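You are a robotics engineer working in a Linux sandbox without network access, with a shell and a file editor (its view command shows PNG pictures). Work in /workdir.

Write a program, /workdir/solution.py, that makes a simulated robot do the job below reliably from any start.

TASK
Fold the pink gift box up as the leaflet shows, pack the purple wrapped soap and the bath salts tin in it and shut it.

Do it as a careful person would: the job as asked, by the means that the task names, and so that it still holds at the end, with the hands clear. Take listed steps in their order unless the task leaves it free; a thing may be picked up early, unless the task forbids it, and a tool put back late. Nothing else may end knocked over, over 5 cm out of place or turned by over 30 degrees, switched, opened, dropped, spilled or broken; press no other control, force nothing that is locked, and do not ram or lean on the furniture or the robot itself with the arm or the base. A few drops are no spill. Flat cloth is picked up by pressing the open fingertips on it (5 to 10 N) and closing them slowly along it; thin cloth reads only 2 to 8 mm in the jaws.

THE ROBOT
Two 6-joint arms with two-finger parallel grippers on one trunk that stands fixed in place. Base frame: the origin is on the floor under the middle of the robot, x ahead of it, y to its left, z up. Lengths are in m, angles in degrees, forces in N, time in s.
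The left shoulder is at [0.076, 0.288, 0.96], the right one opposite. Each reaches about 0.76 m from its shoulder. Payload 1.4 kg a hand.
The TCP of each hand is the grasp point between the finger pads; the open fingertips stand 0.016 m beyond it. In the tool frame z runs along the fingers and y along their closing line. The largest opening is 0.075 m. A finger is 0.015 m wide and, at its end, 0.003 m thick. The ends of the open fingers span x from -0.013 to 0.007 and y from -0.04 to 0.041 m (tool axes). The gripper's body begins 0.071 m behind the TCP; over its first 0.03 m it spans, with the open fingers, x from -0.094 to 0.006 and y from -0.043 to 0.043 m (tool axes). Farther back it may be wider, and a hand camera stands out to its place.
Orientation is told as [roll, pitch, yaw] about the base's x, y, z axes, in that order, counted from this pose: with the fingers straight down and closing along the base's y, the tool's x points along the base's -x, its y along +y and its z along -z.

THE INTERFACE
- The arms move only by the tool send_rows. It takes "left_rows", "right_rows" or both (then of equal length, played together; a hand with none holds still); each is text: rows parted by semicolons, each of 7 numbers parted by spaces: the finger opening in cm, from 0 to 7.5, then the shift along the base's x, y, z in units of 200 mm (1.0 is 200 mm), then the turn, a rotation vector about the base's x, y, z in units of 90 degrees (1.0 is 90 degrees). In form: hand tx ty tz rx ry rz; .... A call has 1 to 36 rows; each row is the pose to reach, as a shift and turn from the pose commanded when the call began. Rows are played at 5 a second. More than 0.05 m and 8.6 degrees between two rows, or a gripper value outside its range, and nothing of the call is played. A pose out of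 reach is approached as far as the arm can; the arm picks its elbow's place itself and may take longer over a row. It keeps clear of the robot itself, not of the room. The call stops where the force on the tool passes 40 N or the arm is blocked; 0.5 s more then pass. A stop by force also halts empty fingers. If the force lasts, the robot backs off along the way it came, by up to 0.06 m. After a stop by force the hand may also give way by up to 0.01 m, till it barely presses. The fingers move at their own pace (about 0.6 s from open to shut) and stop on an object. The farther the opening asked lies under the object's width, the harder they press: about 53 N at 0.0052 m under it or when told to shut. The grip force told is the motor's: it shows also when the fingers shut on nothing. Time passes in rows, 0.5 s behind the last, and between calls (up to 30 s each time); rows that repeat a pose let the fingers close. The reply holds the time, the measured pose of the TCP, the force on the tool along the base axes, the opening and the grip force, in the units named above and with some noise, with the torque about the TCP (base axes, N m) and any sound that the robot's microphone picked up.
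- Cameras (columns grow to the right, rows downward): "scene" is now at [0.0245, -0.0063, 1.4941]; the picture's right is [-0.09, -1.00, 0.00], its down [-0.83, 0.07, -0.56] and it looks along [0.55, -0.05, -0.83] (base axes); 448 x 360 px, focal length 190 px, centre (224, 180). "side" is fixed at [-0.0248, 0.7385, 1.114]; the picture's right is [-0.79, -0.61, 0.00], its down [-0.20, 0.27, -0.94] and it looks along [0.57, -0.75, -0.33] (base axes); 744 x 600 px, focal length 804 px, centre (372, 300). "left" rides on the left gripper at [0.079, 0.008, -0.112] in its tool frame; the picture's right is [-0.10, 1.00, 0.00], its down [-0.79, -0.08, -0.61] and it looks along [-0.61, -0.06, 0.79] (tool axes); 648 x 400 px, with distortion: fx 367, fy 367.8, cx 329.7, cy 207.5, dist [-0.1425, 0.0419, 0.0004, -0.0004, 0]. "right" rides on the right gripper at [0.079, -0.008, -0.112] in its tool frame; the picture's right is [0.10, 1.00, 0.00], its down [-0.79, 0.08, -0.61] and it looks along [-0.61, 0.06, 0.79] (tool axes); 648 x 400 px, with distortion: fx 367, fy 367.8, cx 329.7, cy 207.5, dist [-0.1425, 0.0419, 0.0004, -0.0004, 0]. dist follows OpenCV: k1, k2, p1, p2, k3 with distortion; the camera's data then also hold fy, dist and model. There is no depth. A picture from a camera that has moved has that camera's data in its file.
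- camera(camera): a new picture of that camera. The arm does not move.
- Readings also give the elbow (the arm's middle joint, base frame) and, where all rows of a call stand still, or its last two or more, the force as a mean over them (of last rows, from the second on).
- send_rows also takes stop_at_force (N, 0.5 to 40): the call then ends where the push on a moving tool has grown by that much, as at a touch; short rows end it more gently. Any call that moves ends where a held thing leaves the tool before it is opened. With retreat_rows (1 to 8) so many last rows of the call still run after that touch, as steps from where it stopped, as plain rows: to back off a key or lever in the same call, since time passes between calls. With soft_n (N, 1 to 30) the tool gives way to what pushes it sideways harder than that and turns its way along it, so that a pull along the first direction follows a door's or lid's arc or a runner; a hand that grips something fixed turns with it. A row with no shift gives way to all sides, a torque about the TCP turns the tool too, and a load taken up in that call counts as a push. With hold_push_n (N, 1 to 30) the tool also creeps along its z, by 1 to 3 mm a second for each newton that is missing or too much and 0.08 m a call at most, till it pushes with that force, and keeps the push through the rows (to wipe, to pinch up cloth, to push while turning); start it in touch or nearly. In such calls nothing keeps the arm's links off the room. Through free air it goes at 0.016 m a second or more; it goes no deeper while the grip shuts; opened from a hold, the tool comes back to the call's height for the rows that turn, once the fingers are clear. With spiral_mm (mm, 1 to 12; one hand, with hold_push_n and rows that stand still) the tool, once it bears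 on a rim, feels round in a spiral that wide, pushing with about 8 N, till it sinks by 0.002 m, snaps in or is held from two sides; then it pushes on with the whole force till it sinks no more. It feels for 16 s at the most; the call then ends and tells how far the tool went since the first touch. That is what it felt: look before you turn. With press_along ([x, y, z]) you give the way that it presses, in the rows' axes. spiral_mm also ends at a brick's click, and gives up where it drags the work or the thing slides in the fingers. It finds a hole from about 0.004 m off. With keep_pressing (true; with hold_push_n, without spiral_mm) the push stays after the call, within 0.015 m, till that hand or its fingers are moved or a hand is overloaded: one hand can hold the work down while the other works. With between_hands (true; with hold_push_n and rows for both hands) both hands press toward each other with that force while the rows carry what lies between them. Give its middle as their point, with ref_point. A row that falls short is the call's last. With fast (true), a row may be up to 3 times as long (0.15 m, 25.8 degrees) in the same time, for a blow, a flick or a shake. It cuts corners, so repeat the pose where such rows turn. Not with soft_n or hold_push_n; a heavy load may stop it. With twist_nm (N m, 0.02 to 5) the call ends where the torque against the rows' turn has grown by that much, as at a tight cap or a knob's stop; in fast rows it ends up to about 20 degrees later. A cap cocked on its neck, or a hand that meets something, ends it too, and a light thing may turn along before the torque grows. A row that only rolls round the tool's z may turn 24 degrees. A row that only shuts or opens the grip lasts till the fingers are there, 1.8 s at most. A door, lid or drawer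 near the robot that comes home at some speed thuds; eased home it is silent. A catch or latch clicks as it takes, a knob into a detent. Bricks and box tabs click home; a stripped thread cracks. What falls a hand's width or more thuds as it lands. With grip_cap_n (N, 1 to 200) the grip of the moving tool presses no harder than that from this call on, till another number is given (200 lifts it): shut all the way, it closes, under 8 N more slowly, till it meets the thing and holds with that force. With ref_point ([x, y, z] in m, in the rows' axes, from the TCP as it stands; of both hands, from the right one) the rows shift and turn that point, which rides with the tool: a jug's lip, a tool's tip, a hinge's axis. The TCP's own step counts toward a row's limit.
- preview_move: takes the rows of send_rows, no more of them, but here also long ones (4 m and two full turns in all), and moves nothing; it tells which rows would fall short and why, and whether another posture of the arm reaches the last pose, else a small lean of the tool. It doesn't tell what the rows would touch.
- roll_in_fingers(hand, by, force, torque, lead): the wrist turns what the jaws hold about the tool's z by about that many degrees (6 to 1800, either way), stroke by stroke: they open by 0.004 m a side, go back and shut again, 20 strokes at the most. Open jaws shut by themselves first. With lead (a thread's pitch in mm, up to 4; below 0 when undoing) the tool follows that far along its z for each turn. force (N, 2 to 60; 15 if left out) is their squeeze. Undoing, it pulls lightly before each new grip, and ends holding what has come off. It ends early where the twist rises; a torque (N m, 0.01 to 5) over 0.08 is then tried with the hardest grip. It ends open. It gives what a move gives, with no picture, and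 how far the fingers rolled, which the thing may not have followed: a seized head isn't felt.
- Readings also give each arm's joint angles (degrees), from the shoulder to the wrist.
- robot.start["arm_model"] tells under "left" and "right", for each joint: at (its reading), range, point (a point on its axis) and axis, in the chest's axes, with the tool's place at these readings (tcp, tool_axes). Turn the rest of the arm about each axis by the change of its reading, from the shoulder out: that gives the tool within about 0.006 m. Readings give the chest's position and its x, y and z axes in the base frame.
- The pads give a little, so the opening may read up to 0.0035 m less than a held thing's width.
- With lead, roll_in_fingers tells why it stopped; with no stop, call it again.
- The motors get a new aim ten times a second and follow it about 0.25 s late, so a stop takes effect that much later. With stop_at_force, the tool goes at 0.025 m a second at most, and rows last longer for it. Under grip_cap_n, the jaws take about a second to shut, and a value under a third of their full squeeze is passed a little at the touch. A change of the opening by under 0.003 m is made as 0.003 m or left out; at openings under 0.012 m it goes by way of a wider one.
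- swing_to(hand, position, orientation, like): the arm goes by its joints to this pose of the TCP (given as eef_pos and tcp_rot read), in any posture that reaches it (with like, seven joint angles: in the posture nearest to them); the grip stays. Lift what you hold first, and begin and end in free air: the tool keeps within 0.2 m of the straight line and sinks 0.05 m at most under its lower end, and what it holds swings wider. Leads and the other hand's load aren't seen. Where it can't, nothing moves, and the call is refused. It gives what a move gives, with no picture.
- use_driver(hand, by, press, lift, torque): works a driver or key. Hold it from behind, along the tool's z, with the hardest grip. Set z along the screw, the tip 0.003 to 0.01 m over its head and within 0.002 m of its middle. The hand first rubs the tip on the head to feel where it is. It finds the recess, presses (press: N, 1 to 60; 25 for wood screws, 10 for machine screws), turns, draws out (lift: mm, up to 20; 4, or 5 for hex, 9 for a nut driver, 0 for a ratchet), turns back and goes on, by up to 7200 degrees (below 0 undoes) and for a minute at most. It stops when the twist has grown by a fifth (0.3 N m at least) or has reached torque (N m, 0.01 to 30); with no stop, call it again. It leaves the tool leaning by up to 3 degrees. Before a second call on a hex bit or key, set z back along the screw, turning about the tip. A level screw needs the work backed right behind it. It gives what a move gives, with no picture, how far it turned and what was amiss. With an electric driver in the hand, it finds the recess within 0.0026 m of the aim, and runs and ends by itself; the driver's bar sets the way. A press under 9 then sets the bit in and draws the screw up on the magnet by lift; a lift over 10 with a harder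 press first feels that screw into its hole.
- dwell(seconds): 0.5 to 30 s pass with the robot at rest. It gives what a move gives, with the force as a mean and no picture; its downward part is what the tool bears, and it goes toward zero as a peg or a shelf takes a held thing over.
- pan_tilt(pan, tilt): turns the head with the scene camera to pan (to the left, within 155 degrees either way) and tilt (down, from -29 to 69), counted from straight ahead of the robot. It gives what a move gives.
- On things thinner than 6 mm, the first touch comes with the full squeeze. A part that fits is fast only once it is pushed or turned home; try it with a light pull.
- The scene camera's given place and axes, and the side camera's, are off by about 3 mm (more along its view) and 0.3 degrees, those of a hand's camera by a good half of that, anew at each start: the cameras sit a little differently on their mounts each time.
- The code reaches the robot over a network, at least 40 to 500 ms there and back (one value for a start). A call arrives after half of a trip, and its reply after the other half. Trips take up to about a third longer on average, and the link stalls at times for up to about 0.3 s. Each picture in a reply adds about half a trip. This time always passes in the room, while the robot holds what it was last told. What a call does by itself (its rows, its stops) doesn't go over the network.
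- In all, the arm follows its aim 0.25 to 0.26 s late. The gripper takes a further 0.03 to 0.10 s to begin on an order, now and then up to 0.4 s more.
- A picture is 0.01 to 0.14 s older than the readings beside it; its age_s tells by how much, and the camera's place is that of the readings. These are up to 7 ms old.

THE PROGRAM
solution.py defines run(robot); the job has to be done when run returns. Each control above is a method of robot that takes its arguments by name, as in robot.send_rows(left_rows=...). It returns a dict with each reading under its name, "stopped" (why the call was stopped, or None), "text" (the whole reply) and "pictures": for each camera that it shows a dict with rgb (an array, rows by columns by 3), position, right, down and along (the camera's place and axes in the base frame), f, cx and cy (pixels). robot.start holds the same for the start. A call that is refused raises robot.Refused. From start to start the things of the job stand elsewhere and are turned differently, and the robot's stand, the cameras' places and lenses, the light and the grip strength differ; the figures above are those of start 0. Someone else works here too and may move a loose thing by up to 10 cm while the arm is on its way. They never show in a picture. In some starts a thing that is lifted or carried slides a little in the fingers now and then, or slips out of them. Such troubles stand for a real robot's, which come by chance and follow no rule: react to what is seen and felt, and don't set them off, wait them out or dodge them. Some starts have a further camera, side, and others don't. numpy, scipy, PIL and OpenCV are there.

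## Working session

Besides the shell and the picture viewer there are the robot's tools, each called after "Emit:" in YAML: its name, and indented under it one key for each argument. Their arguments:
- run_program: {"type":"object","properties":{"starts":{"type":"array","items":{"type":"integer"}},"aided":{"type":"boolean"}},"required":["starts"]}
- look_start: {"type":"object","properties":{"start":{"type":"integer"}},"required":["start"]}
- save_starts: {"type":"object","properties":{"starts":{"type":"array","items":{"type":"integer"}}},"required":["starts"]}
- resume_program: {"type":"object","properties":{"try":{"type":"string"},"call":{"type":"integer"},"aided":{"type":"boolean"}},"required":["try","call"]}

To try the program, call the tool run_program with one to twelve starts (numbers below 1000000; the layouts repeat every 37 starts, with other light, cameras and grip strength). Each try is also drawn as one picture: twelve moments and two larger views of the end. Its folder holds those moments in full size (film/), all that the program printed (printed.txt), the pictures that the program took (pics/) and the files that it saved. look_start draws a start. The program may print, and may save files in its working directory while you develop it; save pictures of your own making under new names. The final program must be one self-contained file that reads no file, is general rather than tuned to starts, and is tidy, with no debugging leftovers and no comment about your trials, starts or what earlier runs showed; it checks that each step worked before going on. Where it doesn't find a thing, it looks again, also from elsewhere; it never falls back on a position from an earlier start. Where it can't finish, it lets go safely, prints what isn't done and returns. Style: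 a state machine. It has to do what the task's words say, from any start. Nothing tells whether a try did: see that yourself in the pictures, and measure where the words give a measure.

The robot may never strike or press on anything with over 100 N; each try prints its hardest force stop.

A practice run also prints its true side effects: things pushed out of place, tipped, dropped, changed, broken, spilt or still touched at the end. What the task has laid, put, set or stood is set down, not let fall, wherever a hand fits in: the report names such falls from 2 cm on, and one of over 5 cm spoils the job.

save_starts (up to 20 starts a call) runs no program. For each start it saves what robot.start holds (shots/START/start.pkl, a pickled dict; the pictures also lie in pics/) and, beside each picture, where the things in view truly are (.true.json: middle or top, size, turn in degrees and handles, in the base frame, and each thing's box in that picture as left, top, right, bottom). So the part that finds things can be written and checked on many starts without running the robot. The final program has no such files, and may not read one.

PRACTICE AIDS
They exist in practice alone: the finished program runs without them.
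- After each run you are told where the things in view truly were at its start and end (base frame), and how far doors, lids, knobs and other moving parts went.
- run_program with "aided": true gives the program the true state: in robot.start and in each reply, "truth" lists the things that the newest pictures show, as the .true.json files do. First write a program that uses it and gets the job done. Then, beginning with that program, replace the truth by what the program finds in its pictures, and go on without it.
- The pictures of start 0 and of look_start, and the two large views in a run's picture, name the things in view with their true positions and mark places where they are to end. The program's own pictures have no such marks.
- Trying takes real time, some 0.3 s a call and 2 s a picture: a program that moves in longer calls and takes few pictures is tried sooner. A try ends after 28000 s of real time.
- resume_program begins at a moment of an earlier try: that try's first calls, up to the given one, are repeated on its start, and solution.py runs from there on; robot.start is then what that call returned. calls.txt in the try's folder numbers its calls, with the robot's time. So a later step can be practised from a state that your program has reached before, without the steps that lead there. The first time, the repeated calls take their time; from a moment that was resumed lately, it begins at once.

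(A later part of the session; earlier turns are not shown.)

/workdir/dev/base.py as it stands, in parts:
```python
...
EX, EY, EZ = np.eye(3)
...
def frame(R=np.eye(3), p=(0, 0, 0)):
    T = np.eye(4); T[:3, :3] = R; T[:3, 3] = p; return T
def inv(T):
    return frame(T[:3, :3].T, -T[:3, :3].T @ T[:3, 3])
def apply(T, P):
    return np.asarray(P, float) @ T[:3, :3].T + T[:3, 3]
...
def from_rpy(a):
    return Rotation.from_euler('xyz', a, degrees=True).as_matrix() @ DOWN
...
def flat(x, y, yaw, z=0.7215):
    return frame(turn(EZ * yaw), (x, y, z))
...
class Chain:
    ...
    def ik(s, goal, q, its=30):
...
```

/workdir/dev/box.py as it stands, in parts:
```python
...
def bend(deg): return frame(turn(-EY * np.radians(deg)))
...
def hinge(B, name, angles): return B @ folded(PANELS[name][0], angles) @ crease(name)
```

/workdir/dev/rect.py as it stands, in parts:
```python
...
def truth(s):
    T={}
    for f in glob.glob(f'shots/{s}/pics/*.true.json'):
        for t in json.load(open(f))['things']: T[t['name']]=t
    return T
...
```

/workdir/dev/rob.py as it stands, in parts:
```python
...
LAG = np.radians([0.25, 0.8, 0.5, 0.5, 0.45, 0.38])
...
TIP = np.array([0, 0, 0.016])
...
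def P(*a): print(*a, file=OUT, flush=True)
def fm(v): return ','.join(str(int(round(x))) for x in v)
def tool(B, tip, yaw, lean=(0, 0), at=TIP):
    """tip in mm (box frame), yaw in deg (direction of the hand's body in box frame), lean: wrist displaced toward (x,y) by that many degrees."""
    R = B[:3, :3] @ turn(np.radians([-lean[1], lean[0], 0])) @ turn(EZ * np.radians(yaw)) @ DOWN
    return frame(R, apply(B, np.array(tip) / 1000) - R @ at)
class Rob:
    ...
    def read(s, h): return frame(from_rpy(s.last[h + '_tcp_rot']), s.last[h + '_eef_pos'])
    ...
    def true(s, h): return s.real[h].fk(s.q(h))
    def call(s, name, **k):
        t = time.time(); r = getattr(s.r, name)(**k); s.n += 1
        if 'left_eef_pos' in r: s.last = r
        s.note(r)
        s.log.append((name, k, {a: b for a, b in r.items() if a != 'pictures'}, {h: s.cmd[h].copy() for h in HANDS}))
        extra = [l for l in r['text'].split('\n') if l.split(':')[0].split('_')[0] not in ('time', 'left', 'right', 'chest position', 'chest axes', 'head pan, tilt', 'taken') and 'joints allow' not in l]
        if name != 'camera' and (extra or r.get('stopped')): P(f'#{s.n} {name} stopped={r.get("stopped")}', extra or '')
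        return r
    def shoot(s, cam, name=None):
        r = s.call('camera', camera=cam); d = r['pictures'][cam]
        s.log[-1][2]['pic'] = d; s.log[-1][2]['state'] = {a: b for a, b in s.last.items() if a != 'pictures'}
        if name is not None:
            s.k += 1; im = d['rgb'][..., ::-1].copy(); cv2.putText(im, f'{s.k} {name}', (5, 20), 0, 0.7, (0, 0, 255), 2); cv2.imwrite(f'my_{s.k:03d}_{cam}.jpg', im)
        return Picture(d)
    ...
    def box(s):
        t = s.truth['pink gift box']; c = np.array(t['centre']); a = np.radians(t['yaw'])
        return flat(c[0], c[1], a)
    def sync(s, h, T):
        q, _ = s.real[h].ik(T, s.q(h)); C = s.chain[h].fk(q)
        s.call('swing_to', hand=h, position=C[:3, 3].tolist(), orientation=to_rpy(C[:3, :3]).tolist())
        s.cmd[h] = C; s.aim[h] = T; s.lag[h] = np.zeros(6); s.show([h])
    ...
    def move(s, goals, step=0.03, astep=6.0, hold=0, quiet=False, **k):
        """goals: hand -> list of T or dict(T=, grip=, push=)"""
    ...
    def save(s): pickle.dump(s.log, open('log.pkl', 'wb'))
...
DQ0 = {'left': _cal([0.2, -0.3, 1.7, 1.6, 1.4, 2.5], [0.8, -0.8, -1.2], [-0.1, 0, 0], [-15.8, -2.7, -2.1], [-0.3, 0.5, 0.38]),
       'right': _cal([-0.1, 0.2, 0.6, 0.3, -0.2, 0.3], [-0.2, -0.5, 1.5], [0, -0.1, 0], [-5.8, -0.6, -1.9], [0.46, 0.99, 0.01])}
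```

View /workdir/start0/pics/000_side.png

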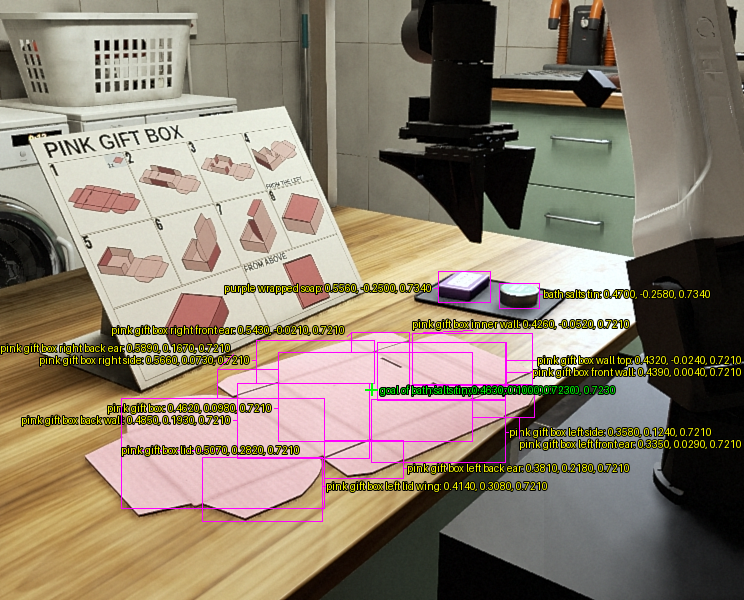

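```bash
cd /workdir; ls view; cat dev/e11.py dev/e12.py dev/sheet.py dev/flatfit.py dev/t5.py; cat runs/020_start0/out.txt; cat start0/pics/000_side.true.json 2>/dev/null | head -c 600; ls shots/0 shots/0/pics
```

```text
a.png
b.png
leaflet0.png
lefts.png
scenes.png
sides.png
def run(robot):
    b = Rob(robot, DQ0); B = b.B = flat(0.4622, 0.098, np.radians(-13.6))
    L = lambda *g, **k: b.move({'left': list(g)}, **{'quiet': True, **k})
    R = lambda *g, **k: b.move({'right': list(g)}, **{'quiet': True, **k})
    F = lambda *f: B[:3, :3] @ np.array(f, float)
    b.sync('left', tool(B, (0, 40, 120), 0, (0, 0)))
    b.shoot('side')
    now = lambda s=1: apply(inv(B), apply(b.true('left'), TIP + [0, s * b.last['left_grip_width'] / 2, 0])) * 1000
    def state(n, pic=True):
        b.shoot('side', n if pic else None); q = b.q('left'); T, J = b.real['left'].jac(q); qc = b.chain['left'].ik(b.cmd['left'], q)[0]
        P(n, 'out', now(-1).round(1), b.angles(), 'F', B[:3, :3].T @ b.last['left_force'], 'dq', np.degrees(qc - q - b.lag['left']).round(2), fm(apply(inv(B), b.truth['pink gift box']['centre']) * 1000), b.truth['pink gift box']['yaw'])
    L(tool(B, (0, 40, 10), 0)); L(tool(B, (0, 40, 1), 0), step=0.004); L(dict(push=F(0, 0, -8))); state('press', False)
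    x = 0
    for i in range(8):
        x -= 14; L(dict(T=tool(B, (x, 40, 1), 0), push=F(-3.5, 0, -8)), step=0.008); b.shoot('side')
        if apply(inv(B), b.truth['pink gift box']['centre'])[0] < -0.057: break
    x = now()[0]
    L(dict(T=tool(B, (x, 40, 1), 0), push=F(0, 0, -3))); L(dict(push=F(0, 0, 0)), tool(B, (x, 40, 90), 0), tool(B, (-150, 60, 100), -90))
    b.shoot('side'); B = b.B = b.box(); b.shoot('left', 'look')
    b.sync('right', frame(from_rpy([0, 0, 20]), (0.36, -0.15, 0.85)))
    R(dict(T=tool(B, (40, -45, 15), 30, (10, -30)), grip=0.0))
    R(tool(B, (40, -45, 1.5), 30, (10, -30)), step=0.005)
    R(dict(push=F(0, 0, -22)))
    w = 0.05; at = TIP + [0, -w / 2, 0]
    t = lambda x, z, l=25, y=40: tool(B, (x, y, z), -90, (-l, 0), at)
    L(dict(T=t(-135, 50), grip=w), t(-140, 10)); L(t(-138, -18), step=0.005, hold=2); state('low', False)
    L(t(-122, -18), step=0.003); state('under')
    def pose(a, l=25, d=18):
        a, lr = np.radians(a), np.radians(l)
        return t(-81.5 - 51 * np.cos(a) + d * np.sin(lr), 51 * np.sin(a) - d * np.cos(lr), l)
    for a, f in ((3, 2), (8, 4), (14, 6), (20, 6), (30, 6), (40, 5), (50, 4)):
        L(dict(T=pose(a), push=F(f, 0, f * 0.5)), step=0.003); state(f'a {a}', a in (20, 50))
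    L(dict(push=F(0, 0, 0))); state('nopush', False)
    L(t(-140, 0), step=0.005); state('free')
    L(t(-115, 10), step=0.005)
    for x, z, l in ((-100, 22, 20), (-85, 22, 15), (-70, 22, 10), (-55, 25, 10), (-35, 25, 10)):
        L(t(x, z, l), step=0.003, hold=2); state(f'held {x} {z}')
        L(t(-135, 5, l), step=0.008, hold=2); state('free', False)
        L(t(-115, 10, l), step=0.008)
    L(t(-145, 10, 10), step=0.01)
    for i in range(2): b.call('dwell', seconds=15); state('rest')
    b.save()
def run(robot):
    b = Job(robot, DQ0); B = b.B = flat(0.4622, 0.098, np.radians(-13.6))
    b.sync('left', tool(B, (-110, 60, 120), -60, (0, 0)))
    b.sync('right', frame(from_rpy([0, 0, 20]), (0.36, -0.15, 0.85)))
    b.look(); P(b.truth['left side'])
    b.hold('right', (40, -45), 20, (0, -30))
    H = hinge(B, 'left side', {})
    if b.lift('left', H, 51.2, -40, 1):
        for a1 in (90, 110, 125, 140):
            b.push('left', H, b.A['left side'], a1, 51, -40, 1)
    b.save()
import sys,glob,cv2,numpy as np
d=sys.argv[1]; cols=int(sys.argv[2]) if len(sys.argv)>2 else 4; sel=sys.argv[3] if len(sys.argv)>3 else ''
fs=sorted(glob.glob(d+'/my_*.jpg'))
if sel:
    if sel[0].isdigit():
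        keep=set()
        for p in sel.split(','):
            a=p.split('-'); keep|=set(range(int(a[0]),int(a[-1])+1))
        fs=[f for f in fs if int(f.split('my_')[1][:3]) in keep]
    else: fs=[f for f in fs if sel in f]
W=int(sys.argv[4]) if len(sys.argv)>4 else 1600
w=W//cols; h=int(w*0.66); ims=[]
for f in fs:
    im=cv2.imread(f)
    if 'side' in f:
        lab=im[:28,:300].copy(); im=im[109:].copy(); im[:28,:300]=lab
    im=((im/255.)**0.8*255).astype(np.uint8)
    ims.append(cv2.resize(im,(w,h),interpolation=cv2.INTER_AREA))
while len(ims)%cols: ims.append(ims[0]*0)
cv2.imwrite('/workdir/view/a.png',np.vstack([np.hstack(ims[i:i+cols]) for i in range(0,len(ims),cols)]))
HALF = np.array([(0,-177.5),(28,-177.5),(28.5,-180),(60.5,-180),(61,-177.5),(76,-177.5),(78,-129.3),(78.5,-122.6),(81.5,-122.6),(81.5,-68.2),
  (84.3,-68.2),(84.3,-126.5),(121,-126.5),(131.3,-106.5),(131.3,-68.2),(132.7,-68.2),(132.7,68.2),(131.3,68.2),(131.3,106),(121,126.5),(84.3,126.5),(84.3,68.2),
  (81,68.2),(81,122.7),(77.1,122.7),(77.1,128.5),(86,131),(96,140),(105,151),(113,163),(120.5,176),(120.5,233),(77.1,248),(77.1,255.6),(72,255.6),(61,298),(0,298)]) / 1000
SLOT = np.array([(26.5,-66.5),(26.5,-61.5),(62.5,-61.5),(62.5,-66.5)]) / 1000
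def edge_points(half=None, slot=None, step=0.005):
    half = HALF if half is None else half; slot = SLOT if slot is None else slot
    segs = list(zip(half[:-1], half[1:])) + list(zip(slot, np.roll(slot, -1, 0)))
    P, N, I = [], [], []
    for i, (a, b) in enumerate(segs):
        L = np.linalg.norm(b - a)
        if L < 0.008: continue
        d = (b - a) / L
        for t in np.linspace(0.003, L - 0.003, max(2, int(L / step))):
            for m in (1, -1):
                p = a + d * t
                P.append([m * p[0], p[1], 0.0015]); N.append([m * d[1], -d[0], 0]); I.append(i)
    return np.array(P), np.array(N), np.array(I)
EP, EN, EI = edge_points()
def find_edges(pic, img, uv, n, reach):
    t = np.arange(-reach - 3, reach + 3.01, 0.5)
    tan = n[:, ::-1] * [1, -1]
    prof = sum(pic.sample(img, uv[:, None] + k * tan[:, None] + t[None, :, None] * n[:, None]) for k in (-1, 0, 1)) / 3
    g = prof[:, :-2] - prof[:, 2:]
    inner = np.minimum(prof[:, :-8], prof[:, 1:-7])
    g = g[:, 5:-5]; inner = inner[:, :g.shape[1]]; tt = t[6:-6]
    level = np.percentile(prof[:, 0], 70)
    sc = np.minimum(g / level, 0.25 + 0.1 * g / level) * np.clip((inner / level - 0.55) / 0.2, 0, 1) * np.exp(-0.5 * (tt / (0.9 * reach)) ** 2)
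    j = np.clip(sc.argmax(1), 1, len(tt) - 2); r = np.arange(len(j))
    for _ in range(2):
        j = np.clip(j + (g[r, j + 1] > g[r, j]).astype(int) - (g[r, j - 1] > g[r, j]), 1, len(tt) - 2)
    a, b, c = g[r, j - 1], g[r, j], g[r, j + 1]
    off = tt[j] + 0.5 * np.clip(0.5 * (a - c) / np.minimum(a - 2 * b + c, -1e-6), -1, 1)
    return off, sc[r, j] > 0.04
def fit_flat(pic, C, reaches=(24, 16, 10, 6, 4, 3, 3), prior=(0.02, 0.1)):
    """C: blank in camera's frame."""
    img = cv2.GaussianBlur(pic.rgb[..., 2].astype(np.float32), (0, 0), 0.7)
    C0 = C.copy()
    for reach in reaches:
        P = apply(C, EP); uv = pic.project(P)
        tan = pic.project(apply(C, EP + 1e-3 * np.cross(EZ, EN))) - uv
        n = tan[:, ::-1] * [1, -1]; n /= np.linalg.norm(n, axis=1)[:, None] + 1e-12
        n *= np.sign(np.sum(n * (pic.project(apply(C, EP + 1e-3 * EN)) - uv), 1))[:, None]
        vis = pic.inside(uv, 4) & (P[:, 2] > 0.03)
        off, ok = find_edges(pic, img, uv[vis], n[vis], reach)
        idx = np.flatnonzero(vis)[ok]; tgt = (uv[vis] + off[:, None] * n[vis])[ok]; n = n[idx]
        for it in range(5):
            P = apply(C, EP[idx]); u = pic.project(P); r = np.sum((tgt - u) * n, 1)
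            G = np.stack([np.sum((pic.project(P + 1e-5 * e) - u) * n, 1) / 1e-5 for e in np.eye(3)], 1)
            J = np.c_[G, np.cross(P, G)]
            sig = max(0.4, reach / 6 * (2 if it < 2 else 1))
            w = 1 / (1 + (r / sig) ** 2) ** (1 if it < 2 else 2) / (sig * 3) ** 2
            D = C @ inv(C0); e0 = np.r_[D[:3, 3], rotvec(D[:3, :3])]
            Lm = np.diag(1 / np.repeat(prior, 3) ** 2)
            H = J.T @ (J * w[:, None]) + Lm
            d = np.linalg.solve(H, J.T @ (w * r) - Lm @ e0)
            C = frame(turn(d[3:]), d[:3]) @ C
    good = np.abs(r) < 1.0
    return C, dict(n=int(good.sum()), of=int(vis.sum()), rms=float(np.sqrt(np.mean(r[good] ** 2))), idx=idx[good], tgt=tgt[good], H=H)
def draw_flat(pic, C, info=None, z=2):
    im = cv2.resize(pic.rgb[..., ::-1], None, fx=z, fy=z, interpolation=cv2.INTER_CUBIC)
    for u in pic.project(apply(C, EP)): cv2.circle(im, tuple(int(x) for x in (u + 0.5) * z), 1, (255, 0, 0), -1)
    if info:
        for u in info['tgt']: cv2.circle(im, tuple(int(x) for x in (u + 0.5) * z), 1, (0, 160, 0), -1)
    return im
exec(open('dev/t3.py').read().split('for key,obs')[0]); exec(open('dev/flatfit.py').read())
log=pickle.load(open('runs/012_start0/log.pkl','rb'))
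for key,obs in data.items():
    ch=mk(obs[0]['ch']); obs=[o for o in obs if o['n']>100]
    for o in obs: o['q'],_=ch.ik(o['tool'],o['q'])
    Mm=obs[0]['M']
    def res(x,raw=False):
        out=[]
        for o in obs:
            T=ch.fk(o['q']+x[:6])@frame(turn(x[9:12]),x[6:9])
            Bx=o['B']@frame(turn(x[15:18]),x[12:15])
            out.append(gap(T,Bx@inv(o['C'])@inv(Mm)))
        out=np.array(out)
        if raw: return out
        return np.r_[(out/np.repeat([0.0007,0.003],3)).ravel(),x[:6]/0.05,x[6:9]/0.002,x[9:12]/0.005,x[12:15]/0.02,x[15:18]/0.03]
    x=least_squares(res,np.zeros(18),loss='soft_l1').x; r=res(x,True)
    print(key,'rms',(r[:,:3].std(0)*1000).round(1),np.degrees(r[:,3:].std(0)).round(2),'dq',np.degrees(x[:6]).round(1),'mount',(x[6:9]*1000).round(1),np.degrees(x[9:12]).round(1),'blank',(x[12:15]*1000).round(1),np.degrees(x[15:18]).round(2))
    if key==(0,'left'):
        print(np.degrees([o['q'] for o in obs]).round(0))
        B=obs[0]['B']@frame(turn(x[15:18]),x[12:15])
        for name,k,r,cmd in log:
            if name=='camera' and k['camera']=='left':
                st=r['state']; T=frame(from_rpy(st['left_tcp_rot']),st['left_eef_pos']); q,_=ch.ik(T,np.radians(st['left_joint angles'])[ch.used])
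                Tt=ch.fk(q+x[:6])@frame(turn(x[9:12]),x[6:9]); print(apply(inv(B)@Tt,[0,-.03,.016])*1000)
#1 |l -1,39,123 e -1,-1,3 F -6,0,0 w75 |  | 0,0,-1 -14 
press out [-0.7  1.9  0.5]  F [1.4203 1.784  9.    ] dq [-0.14  2.51  0.61 -1.75  0.12 -0.37] 0,0,-1 -14.0
#23 |r 32,-264,118 e 5,1,6 F 0,-1,1 w75 |  | 0,0,0 -15 
low out [-139.    42.2  -18.1]  F [-2.132  -0.1571  3.6   ] dq [ 0.19 -0.02 -0.07 -0.2  -0.27 -0.07] 0,0,-1 -15.0
under out [-129.1   42.5  -18.3]  F [-5.9578 -0.5611  9.    ] dq [-0.77  0.24 -0.83 -0.43 -0.73 -0.47] 0,0,-1 -15.0
a 3 out [-125.7   41.6  -12.7] ls=3 F [-1.6042  0.1913 -2.4   ] dq [-0.5  -0.33 -1.15 -2.32  0.12 -0.69] 0,0,-1 -15.0
a 8 out [-124.2   41.9   -8.2] ls=7 F [-3.3188  1.1813 -3.7   ] dq [-0.45 -0.87 -1.93 -4.62  1.11 -1.09] 0,0,-1 -15.0
a 14 out [-121.6   44.7   -2.4] ls=13 F [-6.1667  1.7641 -5.2   ] dq [ 0.02 -1.3  -2.49 -7.57  1.94 -1.17] 1,1,0 -15.0
a 20 out [-119.2   45.6    3.1] ls=20 F [-5.3542  1.05   -3.2   ] dq [ 0.11 -1.32 -2.09 -8.28  1.72 -0.97] 2,1,0 -15.0
a 30 out [-114.6   45.7   12. ] ls=32 F [-6.9464  1.9692 -3.3   ] dq [-0.   -1.16 -2.31 -7.87  1.33 -1.05] 2,1,-1 -16.0
a 40 out [-108.3   45.2   21. ] ls=44 F [-4.8643  0.7672 -3.7   ] dq [-0.07 -0.58 -1.84 -6.77  0.56 -0.78] 2,1,-1 -16.0
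a 50 out [-101.    44.    26.8] ls=56 F [-5.7216  1.2621 -2.2   ] dq [-0.17 -0.57 -1.62 -4.63  0.   -0.65] 2,1,-1 -16.0
nopush out [-113.9   41.9   21.3] ls=42 F [-0.4501 -0.6383 -2.6   ] dq [-0.12  0.25 -0.27 -1.49  0.39  0.2 ] 2,1,-1 -16.0
free out [-143.3   41.8   -1.6] ls=26 F [-0.0985  1.5265  2.6   ] dq [-0.25 -0.35 -0.39  0.23 -0.29 -0.09] 2,1,-1 -16.0
held -100 22 out [-115.5   39.9   18.7] ls=41 F [-3.3946 -0.0814 -1.    ] dq [-0.33  0.3  -0.57 -2.49  1.5  -0.52] 2,1,-1 -16.0
free out [-137.8   41.8    2.9] ls=26 F [0.8106 0.8384 1.9   ] dq [ 0.01 -0.36 -0.62  0.79 -0.06  0.09] 2,1,-1 -16.0
held -85 22 out [-118.7   42.9   13.8] ls=37 F [-6.4805  0.2306  2.    ] dq [-0.44 -0.4  -1.55 -4.11  2.33 -0.81] 2,1,-1 -16.0
free out [-135.9   41.1    5.8] ls=26 F [ 2.9255 -0.8726 -1.    ] dq [-0.11  0.38 -0.44  0.22 -0.38 -0.15] 2,1,-1 -16.0
held -70 22 out [-118.1   44.8   16.3] ls=39 F [-7.793  -1.0529  2.2   ] dq [-0.66 -0.35 -1.87 -6.8   2.47 -1.14] 3,2,-1 -16.0
free out [-135.3   40.3    5.8] ls=26 F [ 1.3592 -0.0499 -1.9   ] dq [-0.08  0.29 -0.2   0.06 -0.23 -0.23] 3,2,-1 -16.0
held -55 25 out [-113.1   47.1   19.6] ls=43 F [-9.4818 -0.1595  3.    ] dq [-0.5  -0.64 -1.71 -9.13  2.69 -1.51] 5,3,-1 -18.0
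free out [-135.9   40.4    5.5] ls=26 F [ 2.7185 -0.0998  0.    ] dq [-0.15  0.17 -0.11 -0.13 -0.28 -0.38] 5,3,-1 -18.0
held -35 25 out [-107.4   50.    21.3] ls=45 F [-10.8152  -0.2062   5.    ] dq [ -0.61  -0.46  -2.22 -11.75   2.65  -1.55] 9,6,-1 -21.0
free out [-135.6   41.2    5.1] ls=26 F [ 1.1919 -0.1983 -1.7   ] dq [-0.03  0.1  -0.23  0.13 -0.34 -0.04] 9,6,-1 -21.0
rest out [-145.2   40.2   10.5] ls=26 F [ 0.9987 -0.25   -0.7   ] dq [-0.01  0.33 -0.32  0.26 -0.05  0.02] 9,6,-1 -21.0
rest out [-145.3   40.2   10.7] ls=26 F [ 1.2109  0.1174 -1.3   ] dq [-0.05  0.45 -0.42  0.33 -0.09 -0.02] 9,6,-1 -21.0
shots/0:
pics
start.pkl

shots/0/pics:
000_left.json
000_left.png
000_left.true.json
000_right.json
000_right.png
000_right.true.json
000_scene.json
000_scene.png
000_scene.true.json
000_side.json
000_side.png
000_side.true.json
```

View /workdir/view/leaflet0.png

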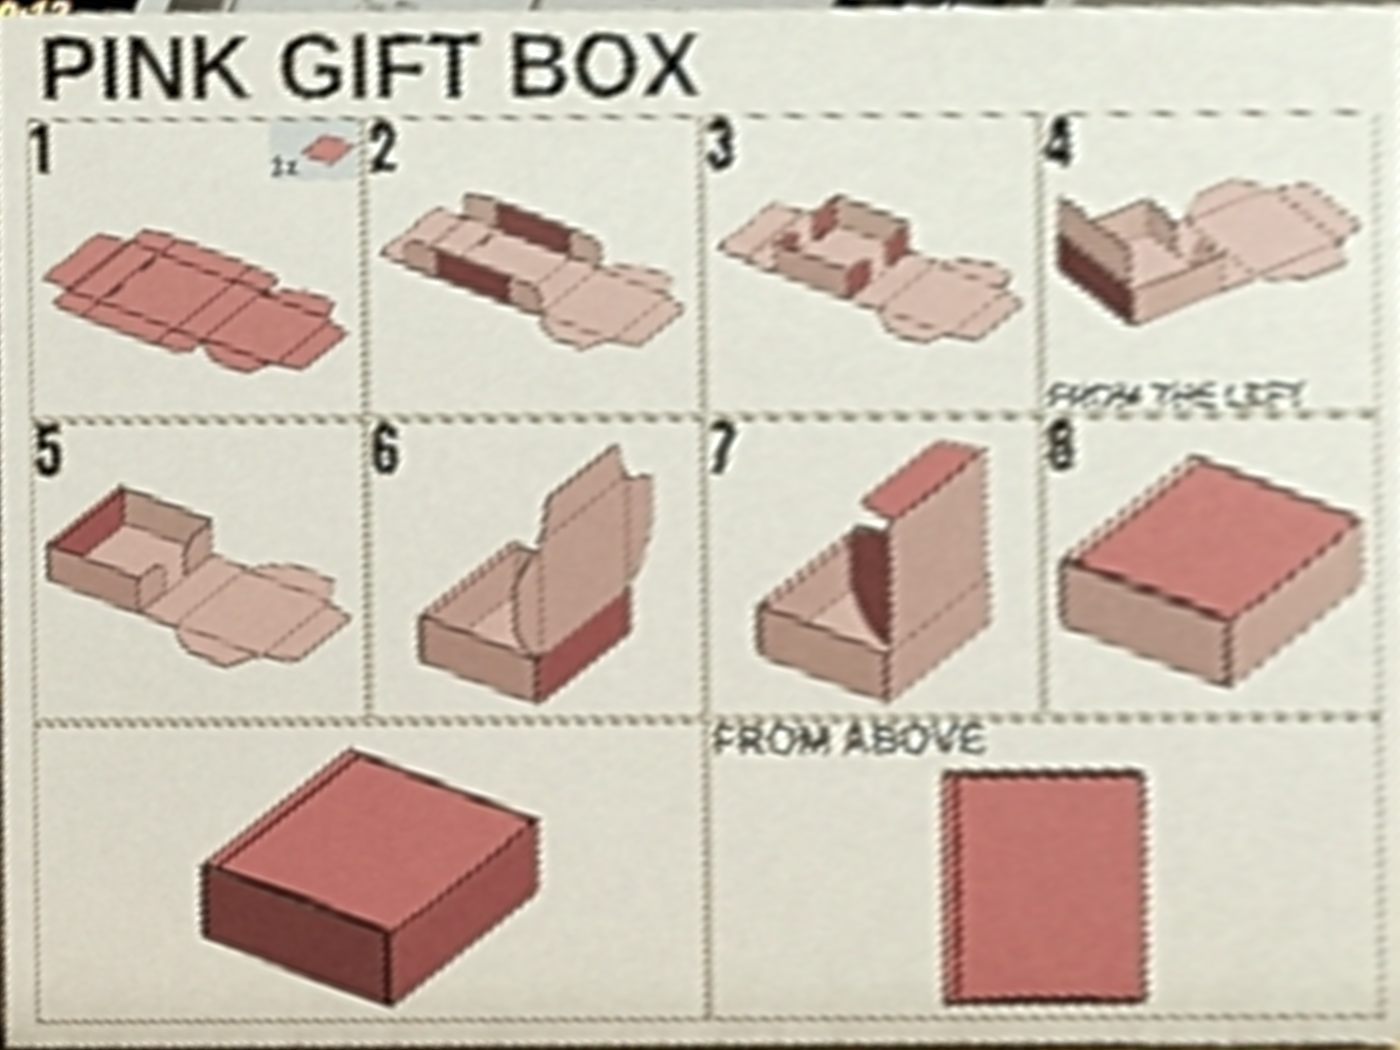

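```bash
cd /workdir; python3 -c "
import json
d=json.load(open('shots/0/pics/000_side.true.json'))
for t in (d if isinstance(d,list) else d['things']): print(t)
"; cat dev/armmodel.py; cat runs/007_start0/out.txt | head -50; cat dev/e4.py
```

```text
{'name': 'pink gift box', 'centre': [0.462, 0.098, 0.721], 'size': [0.163, 0.143, 0.003], 'yaw': -14.0, 'tilt': 0, 'foot_top_z': [0.72, 0.723], 'box': [278, 352, 472, 441]}
{'name': 'purple wrapped soap', 'centre': [0.556, -0.25, 0.734], 'size': [0.084, 0.052, 0.02], 'yaw': -80.0, 'tilt': 0, 'foot_top_z': [0.724, 0.744], 'box': [438, 271, 490, 302]}
{'name': 'pink gift box inside', 'top': [0.463, 0.1, 0.723], 'size': [0.136, 0.106], 'yaw': -14.0}
{'name': 'bath salts tin', 'centre': [0.47, -0.258, 0.734], 'size': [0.056, 0.056, 0.021], 'yaw': -84.0, 'tilt': 0, 'foot_top_z': [0.724, 0.745], 'box': [499, 283, 539, 308]}
{'name': 'pink gift box left side', 'centre': [0.358, 0.124, 0.721], 'moves': 'turns', 'axis': [0.23, 0.97, 0.0], 'pivot': [0.383, 0.118, 0.721], 'now': -0.0, 'shut_open': [90.0, 0.0], 'box': [371, 399, 505, 462]}
{'name': 'pink gift box left front ear', 'centre': [0.335, 0.029, 0.721], 'handles': [[0.34, 0.004, 0.721]], 'moves': 'turns', 'axis': [-0.97, 0.23, 0.0], 'pivot': [0.341, 0.057, 0.721], 'now': -0.0, 'shut_open': [90.0, 0.0], 'box': [472, 385, 534, 417]}
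{'name': 'pink gift box front wall', 'centre': [0.439, 0.004, 0.721], 'moves': 'turns', 'axis': [-0.97, 0.23, 0.0], 'pivot': [0.445, 0.029, 0.721], 'now': -0.0, 'shut_open': [90.0, 0.0], 'box': [377, 342, 505, 400]}
{'name': 'pink gift box left back ear', 'centre': [0.381, 0.218, 0.721], 'handles': [[0.396, 0.237, 0.721]], 'moves': 'turns', 'axis': [0.97, -0.23, 0.0], 'pivot': [0.373, 0.19, 0.721], 'now': 0.0, 'shut_open': [90.0, 0.0], 'box': [324, 440, 403, 478]}
{'name': 'pink gift box wall top', 'centre': [0.432, -0.024, 0.721], 'moves': 'turns', 'axis': [-0.97, 0.23, 0.0], 'pivot': [0.433, -0.021, 0.721], 'now': -0.0, 'shut_open': [90.0, 0.0], 'box': [409, 342, 506, 385]}
{'name': 'pink gift box inner wall', 'centre': [0.426, -0.052, 0.721], 'handles': [[0.422, -0.068, 0.721]], 'moves': 'turns', 'axis': [-0.97, 0.23, 0.0], 'pivot': [0.432, -0.027, 0.721], 'now': -0.0, 'shut_open': [90.0, 0.0], 'box': [412, 333, 532, 384]}
{'name': 'pink gift box back wall', 'centre': [0.485, 0.193, 0.721], 'moves': 'turns', 'axis': [0.97, -0.23, 0.0], 'pivot': [0.479, 0.168, 0.721], 'now': -0.0, 'shut_open': [90.0, 0.0], 'box': [237, 383, 369, 458]}
{'name': 'pink gift box right side', 'centre': [0.566, 0.073, 0.721], 'moves': 'turns', 'axis': [-0.23, -0.97, 0.0], 'pivot': [0.541, 0.079, 0.721], 'now': -0.0, 'shut_open': [90.0, 0.0], 'box': [256, 340, 374, 383]}
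{'name': 'pink gift box right front ear', 'centre': [0.543, -0.021, 0.721], 'handles': [[0.534, -0.043, 0.721]], 'moves': 'turns', 'axis': [-0.97, 0.23, 0.0], 'pivot': [0.551, 0.007, 0.721], 'now': -0.0, 'shut_open': [90.0, 0.0], 'box': [351, 332, 409, 352]}
{'name': 'pink gift box left lid wing', 'centre': [0.414, 0.308, 0.721], 'handles': [[0.401, 0.323, 0.721]], 'moves': 'turns', 'axis': [0.23, 0.97, 0.0], 'pivot': [0.432, 0.301, 0.721], 'now': 0.0, 'shut_open': [90.0, 0.0], 'box': [202, 457, 322, 521]}
{'name': 'pink gift box lid', 'centre': [0.507, 0.282, 0.721], 'moves': 'turns', 'axis': [0.97, -0.23, 0.0], 'pivot': [0.491, 0.218, 0.721], 'now': 0.0, 'shut_open': [90.0, 0.0], 'box': [121, 398, 324, 508]}
{'name': 'pink gift box right back ear', 'centre': [0.589, 0.167, 0.721], 'handles': [[0.59, 0.19, 0.721]], 'moves': 'turns', 'axis': [0.97, -0.23, 0.0], 'pivot': [0.583, 0.139, 0.721], 'now': 0.0, 'shut_open': [90.0, 0.0], 'box': [217, 369, 278, 398]}
ARM_MODEL = {'left': {'at': [35.88, 24.3, 0.0, 85.16, 69.92, 89.56, 35.57], 'range': [[-148.0, 173.0], [-88.0, 118.0], [0.0, 0.0], [2.0, 175.0], [-88.0, 88.0], [2.0, 178.0], [-118.0, 118.0]], 'point': [[0.06, 0.3, -0.0409], [0.0762, 0.2883, 0.0], [0.0762, 0.2883, 0.0], [0.1642, 0.2246, 0.2406], [0.3676, 0.0775, 0.2155], [0.4002, 0.0539, 0.142], [0.3684, 0.0766, 0.1062]], 'axis': [[0.0, 0.0, -1.0], [0.5861, 0.8102, 0.0], [0.0, 0.0, 0.0], [0.5861, 0.8102, 0.0], [0.5861, 0.8102, 0.0], [0.8102, -0.5861, 0.0107], [-0.0042, 0.0125, 0.9999]], 'slides': [False, False, False, False, False, False, False], 'tcp': [0.3249, 0.0752, -0.0249], 'tool_axes': [[-1.0, 0.0055, -0.0043], [0.0056, 0.9999, -0.0124], [0.0042, -0.0125, -0.9999]]}, 'right': {'at': [-43.75, 23.88, 0.0, 85.7, 69.75, 90.5, -43.62], 'range': [[-148.0, 173.0], [-88.0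, 118.0], [0.0, 0.0], [2.0, 175.0], [-88.0, 88.0], [2.0, 178.0], [-118.0, 118.0]], 'point': [[0.06, -0.3, -0.0409], [0.0745, -0.3138, 0.0], [0.0745, -0.3138, 0.0], [0.1517, -0.3877, 0.2414], [0.3329, -0.5612, 0.2159], [0.3621, -0.5892, 0.1423], [0.3336, -0.5624, 0.1066]], 'axis': [[0.0, 0.0, 1.0], [0.6915, 0.7224, 0.0], [0.0, 0.0, 0.0], [0.6915, 0.7224, 0.0], [0.6915, 0.7224, 0.0], [-0.7224, 0.6914, -0.0118], [0.0025, -0.0145, -0.9999]], 'slides': [False, False, False, False, False, False, False], 'tcp': [0.29, -0.5642, -0.0245], 'tool_axes': [[-1.0, 0.0022, -0.0025], [0.0022, 0.9999, -0.0145], [0.0025, -0.0145, -0.9999]]}}
#1 |l -3,30,121 e -3,0,1 F -7,0,-1 w75 |  | 0,0,-1 -14 
#2 |r -18,-260,118 e 3,1,6 F 1,1,1 w75 |  | 0,0,-1 -14 
#6 |l -1,22,-3 e -1,2,-5 F 0,0,16 w0 |  | 0,0,-1 -14 
open5
#9 |r 1,-161,-3 e 1,0,-4 F 1,0,1 w50 |  | 0,0,-1 -14 
#10 |r -3,-155,-4 e -3,-1,-5 F -4,-7,1 w50 |  | 0,0,-1 -14 
#12 |r -2,-155,-2 e -2,-2,-4 F -1,-5,0 w50 |  | 0,0,-1 -14 
#13 |r -2,-155,1 e -2,-2,-4 F 0,-3,-2 w50 |  | 0,1,-1 -14 
#14 |r -2,-154,9 e -2,-2,-1 F 1,-3,-1 w50 | fw=4 | 0,1,-1 -14 
#15 |r -2,-153,16 e -2,-3,-2 F -2,-6,-2 w50 | fw=6 iw=4 wt=4 | 0,1,-1 -14 
#17 |r -1,-171,62 e -1,-1,0 F -1,-1,-1 w50 |  | 0,1,-1 -14 
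open30
#20 |r -2,-166,7 e -2,-2,-5 F 1,-1,2 w50 |  | 0,1,-1 -14 
#21 |r -1,-158,8 e -1,-1,-4 F -2,-5,1 w50 |  | 0,1,-1 -14 
#23 |r -1,-158,9 e -1,-2,-3 F -3,-6,0 w50 |  | 0,1,-1 -14 
#24 |r -1,-158,11 e -1,-2,-4 F 3,-3,-2 w50 |  | 0,1,-1 -14 
#25 |r 0,-157,18 e 0,-2,-3 F 1,-3,-1 w50 | fw=4 | 0,1,-1 -14 
#26 |r 0,-156,25 e 0,-3,-3 F -1,-4,-2 w50 | fw=6 iw=3 wt=4 | 0,1,-1 -14 
#28 |r 0,-173,72 e 0,0,0 F -1,0,-1 w50 |  | 0,1,-1 -14 
open55
#31 |r -1,-175,13 e -1,0,-3 F 2,-1,0 w40 |  | 0,1,-1 -14 
#32 |r 1,-169,13 e 1,-1,-3 F -1,-5,2 w40 |  | 0,1,-1 -14 
#34 |r 1,-168,13 e 1,-2,-3 F -1,-5,1 w40 |  | 0,1,-1 -14 
#35 |r -2,-163,19 e -2,4,0 F 0,1,-1 w40 |  | 0,1,-1 -14 
#36 |r -1,-158,29 e -1,8,5 F 1,0,-2 w40 |  | 0,1,-1 -14 
#37 |r 1,-156,38 e 1,8,5 F 2,0,0 w40 |  | 0,1,-1 -14 
#39 |r -1,-184,76 e -1,0,-1 F 2,1,-2 w40 |  | 0,1,-1 -14 
open65
#42 |r 0,-177,14 e 0,0,-3 F -1,-2,4 w40 |  | 0,1,-1 -14 
#43 |r 1,-171,15 e 1,-1,-3 F -2,-6,2 w40 |  | 0,1,-1 -14 
#45 |r 2,-171,15 e 2,-2,-3 F -2,-7,3 w40 |  | 0,1,-1 -14 
#46 |r 1,-171,18 e 1,-2,-3 F 2,-4,-4 w40 |  | 0,1,-1 -14 
#47 |r 1,-171,23 e 1,-2,-4 F 3,-5,-3 w40 |  | 0,1,-1 -14 
#48 |r -3,-162,34 e -3,5,0 F 0,0,-1 w40 |  | 0,1,-1 -14 
#50 |r -1,-187,77 e -1,-1,-1 F 1,1,-2 w40 |  | 0,1,-1 -14 
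closed50
#53 |r 0,-188,-5 e 0,-2,-4 F 0,-2,3 w0 |  | 0,1,-1 -14 
#54 |r 0,-181,-5 e 0,-2,-4 F 0,-7,4 w0 |  | 0,1,-1 -14 
#56 |r 0,-181,-4 e 0,-3,-3 F -3,-6,1 w0 |  | 0,1,-1 -14 
#57 |r 0,-180,-1 e 0,-2,-4 F 2,-4,-2 w0 |  | 0,1,-1 -14 
#58 |r -2,-169,12 e -2,9,4 F 2,0,-2 w0 |  | 0,1,-1 -14 
#59 |r -1,-167,21 e -1,8,5 F 1,0,-1 w0 |  | 0,1,-1 -14 
#61 |r -3,-195,61 e -3,0,1 F 2,2,-2 w0 |  | 0,1,-1 -14 
open5
#64 |r 2,-161,-2 e 2,0,-4 F -2,-2,2 w50 |  | 0,1,-1 -14 
#65 |r -1,-153,-3 e -1,1,-4 F -5,-10,2 w51 |  | 0,1,-1 -14 
#67 |r -1,-153,0 e -1,1,-2 F -3,-10,1 w51 |  | -1,2,-1 -14 
#68 |r 0,-152,1 e 0,1,-4 F -1,-7,-1 w51 |  | -1,2,-1 -14 
#69 |r 0,-151,9 e 0,1,-1 F 1,-5,0 w51 | fw=5 iw=3 wt=3 | -1,2,-1 -14 
#70 |r 0,-149,18 e 0,1,0 F 0,-7,-1 w51 | fw=7 iw=5 wt=6 | -1,2,-1 -14 
def run(robot):
    b = Rob(robot, DQ0); B = b.B = flat(0.4622, 0.098, np.radians(-13.6))
    L = lambda *g, **k: b.move({'left': list(g)}, **k)
    R = lambda *g, **k: b.move({'right': list(g)}, **k)
    F = lambda *f: B[:3, :3] @ np.array(f, float)
    b.sync('left', tool(B, (0, 30, 120), 0, (0, 15)))
    b.sync('right', frame(from_rpy([0, 0, 0]), (0.38, -0.15, 0.85)))
    b.shoot('scene')
    L(dict(T=tool(B, (0, 20, 15), 0, (0, 20)), grip=0.0), quiet=True)
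    L(tool(B, (0, 20, 1.5), 0, (0, 20)), step=0.005, quiet=True)
    L(dict(push=F(0, 0, -15)))
    for name, w, lean, f in (('open5', 0.05, 5, 4), ('open30', 0.05, 30, 4), ('open55', 0.04, 55, 4), ('open65', 0.04, 65, 4), ('closed50', 0, 50, 4), ('open5', 0.05, 5, 7)):
        P(name)
        at = TIP + [0, -w / 2, 0]
        t = lambda y, z, x=0: tool(B, (x, y, z), 0, (0, -lean), at)
        R(dict(T=t(-188, 60), grip=w), t(-188, 12), quiet=True)
        R(t(-186, -0.5), step=0.005, quiet=True)
        R(dict(push=F(0, 0, -2)))
        R(t(-179, -0.5), dict(push=F(0, f, -2)), step=0.003)
        b.shoot('right', name + 'push')
        for a in (0, 4, 10, 20):
            R(dict(T=t(-129 - 49 * np.cos(np.radians(a)), -0.5 + 49 * np.sin(np.radians(a))), push=F(0, f, 0)), step=0.002)
        b.shoot('right', name + 'lift')
        R(dict(T=t(-195, 25), push=F(0, 0, 0)), t(-195, 60), step=0.01)
        if b.truth['inner wall']['now'] + b.truth['front wall']['now'] + b.truth['wall top']['now'] > 3:
            R(dict(T=tool(B, (0, -165, 60), 0), grip=0), tool(B, (0, -165, 0), 0), dict(push=F(0, 0, -3)), dict(T=tool(B, (0, -165, 60), 0), push=F(0, 0, 0)), step=0.01)
    b.save()
```

```bash
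cd /workdir; cat > dev/prim.py <<'EOF'
def hand(H, phi, tau, flip, p, at=TIP):
    """Hand in the plane that stands at phi on the crease H, tilted along the crease by tau; its point `at` at p (mm, crease frame)."""
    F = bend(phi)[:3, :3]; t = np.radians(tau)
    z = -(np.cos(t) * F[:, 0] + np.sin(t) * F[:, 1]); y = flip * F[:, 2]
    R = H[:3, :3] @ np.array([np.cross(y, z), y, z]).T
    return frame(R, apply(H, np.array(p, float) / 1000) - R @ at)
def outer(flip, w): return TIP + [0, -flip * w / 2, 0]
def polar(r, a, y=0, off=0):
    a = np.radians(a); return (r * np.cos(a) - off * np.sin(a), y, r * np.sin(a) + off * np.cos(a))
class Job(Rob):
    def go(s, h, *g, **k): return s.move({h: list(g)}, **{'quiet': True, **k})
    def look(s, label=None, cam='side'):
        s.shoot(cam, label); s.A = {k: t['now'] for k, t in s.truth.items() if 'now' in t}
        t = s.truth['pink gift box']
        return f"{s.angles()} | box {fm(apply(inv(s.B), t['centre']) * 1000)} {t['yaw']:.0f} {t['tilt'] or ''}"
    def rebox(s):
        s.look(); s.shoot('scene'); s.A = {k: t['now'] for k, t in s.truth.items() if 'now' in t}
        t = s.truth['pink gift box']; c = np.array(t['centre']); a = np.radians(t['yaw']); B = flat(c[0], c[1], a)
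        m, r = [np.zeros(3)], [c]
        for k, t in s.truth.items():
            if k in ('left side', 'right side', 'front wall', 'back wall', 'lid') and 'pivot' in t:
                m.append(hinge(np.eye(4), k, s.A)[:3, 3]); r.append(t['pivot'])
        m, r = np.array(m)[:, :2] @ [1, 1j], np.array(r)[:, :2] @ [1, 1j]
        y = np.angle(np.sum((r - r.mean()) * np.conj(m - m.mean()))) if len(m) > 3 else a
        c = r.mean() - m.mean() * np.exp(1j * y)
        s.B = flat(c.real, c.imag, y); P('box', np.round([c.real, c.imag, np.degrees(y)], 4), s.angles()); return s.B
    def H(s, name, **a): return hinge(s.B, name, {**s.A, **a})
    def at_now(s, h, H, at): return apply(inv(H), apply(s.true(h), at)) * 1000
    def settle(s, h, tol=0.0006, n=4):
        T = s.aim[h]; qg, _ = s.real[h].ik(T, s.q(h))
        for i in range(n):
            if np.linalg.norm(apply(s.true(h), TIP) - apply(T, TIP)) < tol: break
            q = s.q(h); e = qg - q; qc = s.chain[h].ik(s.cmd[h], q)[0]
            same = e * (qc - q) > 0; size = np.where(same, np.clip(np.abs(qc - q), 0.6 * LAG, 1.5 * LAG), 0.8 * LAG)
            s.lag[h] = np.where(np.abs(e) > np.radians(0.04), np.sign(e) * size, 0.5 * (qc - q))
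            s.go(h, T, hold=0)
    def hold(s, h, p, yaw, lean, f=22, high=90):
        s.at[h] = TIP
        s.go(h, dict(T=tool(s.B, (*p, high), yaw, lean), grip=0.0), tool(s.B, (*p, 12), yaw, lean))
        s.go(h, tool(s.B, (*p, 1.5), yaw, lean), dict(push=-f * EZ), step=0.005)
    def unhold(s, h, up=0.1):
        s.go(h, dict(push=np.zeros(3)), frame(p=EZ * up) @ s.aim[h])
    def lift(s, h, H, r, y, flip, w=0.04, phi=84, tau=0, top=50, f=4, fp=0.6, pics=False):
        F = lambda x, z: H[:3, :3] @ [x, 0, z]
        at = s.at[h] = outer(flip, w); now = lambda: s.at_now(h, H, at)
        t = lambda x, z, p=phi: hand(H, p, tau, flip, (x, y, z), at)
        s.go(h, dict(T=t(r + 8, 70), grip=w), t(r + 8, 12)); s.go(h, t(r + 7, -1), dict(push=F(0, -2.5)), step=0.004); P('down', now().round(1))
        s.go(h, t(r - 1, -1), dict(push=F(-f, -2.5)), step=0.003); P('catch', now().round(1))
        for angles in ((0, 5, 10, 20), np.linspace(30, top, 3)):
            s.go(h, *[dict(T=t(r * np.cos(a), -1 + r * np.sin(a)), push=F(-f * np.cos(a) - fp * np.sin(a) * min(1, a / 0.3), -f * np.sin(a) + fp * np.cos(a) * min(1, a / 0.3))) for a in np.radians(angles)], step=0.003)
            P('lift', angles[-1], now().round(1), s.look('lift' if pics else None))
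        a = np.radians(top)
        s.go(h, dict(T=t((r + 12) * np.cos(a), (r + 12) * np.sin(a)), push=F(0, 0)), t(r + 10, 30), step=0.008); P('free', s.look())
EOF
cat > dev/dry.py <<'EOF'
import sys, pickle, os, numpy as np
src = open('/workdir/solution.py').read()
os.makedirs('/tmp/dry', exist_ok=True); os.chdir('/tmp/dry')
g = {}; exec(compile(src, 'solution.py', 'exec'), g)
import json
class Fake:
    def __init__(s, start):
        s.start = dict(start); s.st = {k: v for k, v in start.items() if k not in ('pictures',)}; s.pics = start['pictures']
        s.ch = {h: g['Chain'](g['ARM_MODEL'][h], np.array([0, 0, 0.96])) for h in g['HANDS']}
        s.T = {h: g['frame'](g['from_rpy'](start[h + '_tcp_rot']), start[h + '_eef_pos']) for h in g['HANDS']}
        s.q = {h: np.radians(start[h + '_joint angles'])[s.ch[h].used] for h in g['HANDS']}
        s.rows = 0
    def put(s, h, T):
        s.q[h], e = s.ch[h].ik(T, s.q[h]); s.T[h] = T
        s.st[h + '_eef_pos'] = T[:3, 3].tolist(); s.st[h + '_tcp_rot'] = g['to_rpy'](T[:3, :3]).tolist(); s.st[h + '_joint angles'] = np.insert(np.degrees(s.q[h]), 2, 0).tolist()
    def reply(s): return {**s.st, 'stopped': None, 'text': ''}
    def send_rows(s, left_rows=None, right_rows=None, **k):
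        for h, rows in (('left', left_rows), ('right', right_rows)):
            if not rows: continue
            A = s.T[h]; Q = []
            for r in rows.split(';'):
                v = np.array(r.split(), float); T = g['frame'](g['turn'](v[4:] * np.pi / 2) @ A[:3, :3], A[:3, 3] + v[1:4] * 0.2)
                d = g['gap'](T, s.T[h])
                if np.linalg.norm(d[:3]) > 0.05 or np.degrees(np.linalg.norm(d[3:])) > 8.6: g['P']('ROW TOO LONG', h, d)
                s.put(h, T); s.st[h + '_grip_width'] = v[0] / 100; s.rows += 1; Q.append(np.degrees(s.q[h]))
            if '-q' in sys.argv: g['P']('   q', h, Q[-1].round(0))
        return s.reply()
    def swing_to(s, hand, position, orientation, **k): s.put(hand, g['frame'](g['from_rpy'](orientation), position)); return s.reply()
    def dwell(s, **k): return s.reply()
    def pan_tilt(s, **k): return s.reply()
    def camera(s, camera): return dict(pictures={camera: s.pics[camera]}, text='', truth=s.st['truth'])
st = pickle.load(open('/workdir/shots/0/start.pkl', 'rb'))
tr = {}
for c in ('scene', 'side', 'left'):
    d = json.load(open(f'/workdir/shots/0/pics/000_{c}.true.json'))
    for t in (d if isinstance(d, list) else d['things']): tr[t['name']] = t
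st['truth'] = list(tr.values())
if os.environ.get('FROM'):
    run, n = os.environ['FROM'].split(':'); log = pickle.load(open(f'/workdir/runs/{run}/log.pkl', 'rb'))
    for name, k, r, cmd in log[:int(n)]:
        for t in r.get('truth', []): tr[t['name']] = t
        if 'left_eef_pos' in r: st.update({a: b for a, b in r.items() if a not in ('pic', 'state')})
    st['truth'] = list(tr.values())
f = Fake(st); g['run'](f); g['OUT'].close()
for l in open('out.txt'):
    if '-v' in sys.argv or 'UNREACH' in l or 'TOO LONG' in l or l.startswith('   q') or l.startswith('=='): print(l.rstrip()[:200])
print('rows', f.rows)
EOF
cat > dev/mk.sh <<'EOF'
#!/bin/bash
cd /workdir; cat dev/base.py dev/armmodel.py dev/rob.py dev/box.py dev/prim.py dev/$1.py > solution.py; shift; python3 dev/dry.py "$@"
EOF
chmod +x dev/mk.sh
cat > dev/e13.py <<'EOF'
def run(robot):
    b = Job(robot, DQ0); B = b.B = flat(0.4622, 0.098, np.radians(-13.6))
    b.sync('left', tool(B, (-100, 60, 120), 0, (0, 15)))
    b.sync('right', frame(from_rpy([0, 0, 20]), (0.33, -0.15, 0.85)))
    b.look()
    b.hold('left', (-103, 30), 0, (0, 20), f=15)
    H = b.H('left front ear'); h = 'right'; flip = 1
    P('== lift'); b.lift(h, H, 58.3, 4, flip, top=55, pics=True)
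    P('== under'); w = 0.04; at = b.at[h] = outer(flip, w)
    t = lambda r, a, phi: hand(H, phi, 0, flip, polar(r, a, 4, -1.5), at)
    b.go(h, hand(H, 55, 0, flip, (70, 4, 20), at), hand(H, 55, 0, flip, (60, 4, 6), at), hand(H, 55, 0, flip, (42, 4, 6), at), t(32, 30, 55), t(30, 50, 55), step=0.006)
    P('under', b.at_now(h, H, at).round(1), b.look('under'))
    G = hand(H, 55, 0, flip, polar(30, 55, 4)); b.at[h] = TIP
    b.go(h, dict(T=G, grip=0.0), hold=4, step=0.005); P('grasp', b.last['right_grip_width'], b.last['right_grip_force'], b.look('grasp'))
    b.unhold('left'); b.go('left', tool(B, (-100, 180, 150), 0, (0, 15))); P('unheld', b.look())
    S = b.H('left side'); P('== side')
    for a in (20, 40, 60):
        b.go(h, *[dict(T=S @ bend(x) @ inv(S) @ G, push=-1.5 * EZ) for x in (a - 15, a - 10, a - 5, a)], step=0.005, astep=4, hold=1); P('side', a, b.look(f'side {a}'), b.last['right_force'], b.last['right_wrist_torque'])
    b.go(h, *[dict(T=S @ bend(x) @ inv(S) @ G, push=0 * EZ) for x in (50, 40, 30)], step=0.005, astep=4)
    b.go(h, dict(grip=0.03), hold=3); b.go(h, b.aim[h] @ frame(p=(0, 0, -0.06))); P('free', b.look('free'))
    b.save()
EOF
dev/mk.sh e13 -q
```

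```text
   q left [ 15.  42. 109.  27.  68.   0.]
   q left [ 15.  47. 110.  22.  73.  -1.]
== lift
   q right [43. 47. 94. 34. 85. 56.]
   q right [43. 50. 95. 31. 86. 56.]
   q right [44. 50. 90. 29. 84. 58.]
   q right [44. 46. 89. 32. 84. 58.]
   q right [45. 49. 82. 41. 85. 59.]
   q right [42. 43. 94. 36. 85. 55.]
== under
   q right [ 39.  38. 114.  -3.  69.  58.]
   q right [ 37.  39. 118.  -7.  68.  56.]
   q left [ 15.  28. 103.  45.  68.  -0.]
   q left [ -6.  32.  87.  64.  75. -22.]
== side
   q right [ 31.  51. 100.  15.  53.  55.]
   q right [27. 66. 78. 40. 39. 51.]
   q right [24. 90. 41. 77. 28. 40.]
   q right [29. 55. 91. 26. 45. 55.]
   q right [29. 55. 91. 26. 45. 55.]
   q right [23. 50. 88. 39. 44. 46.]
rows 143
```

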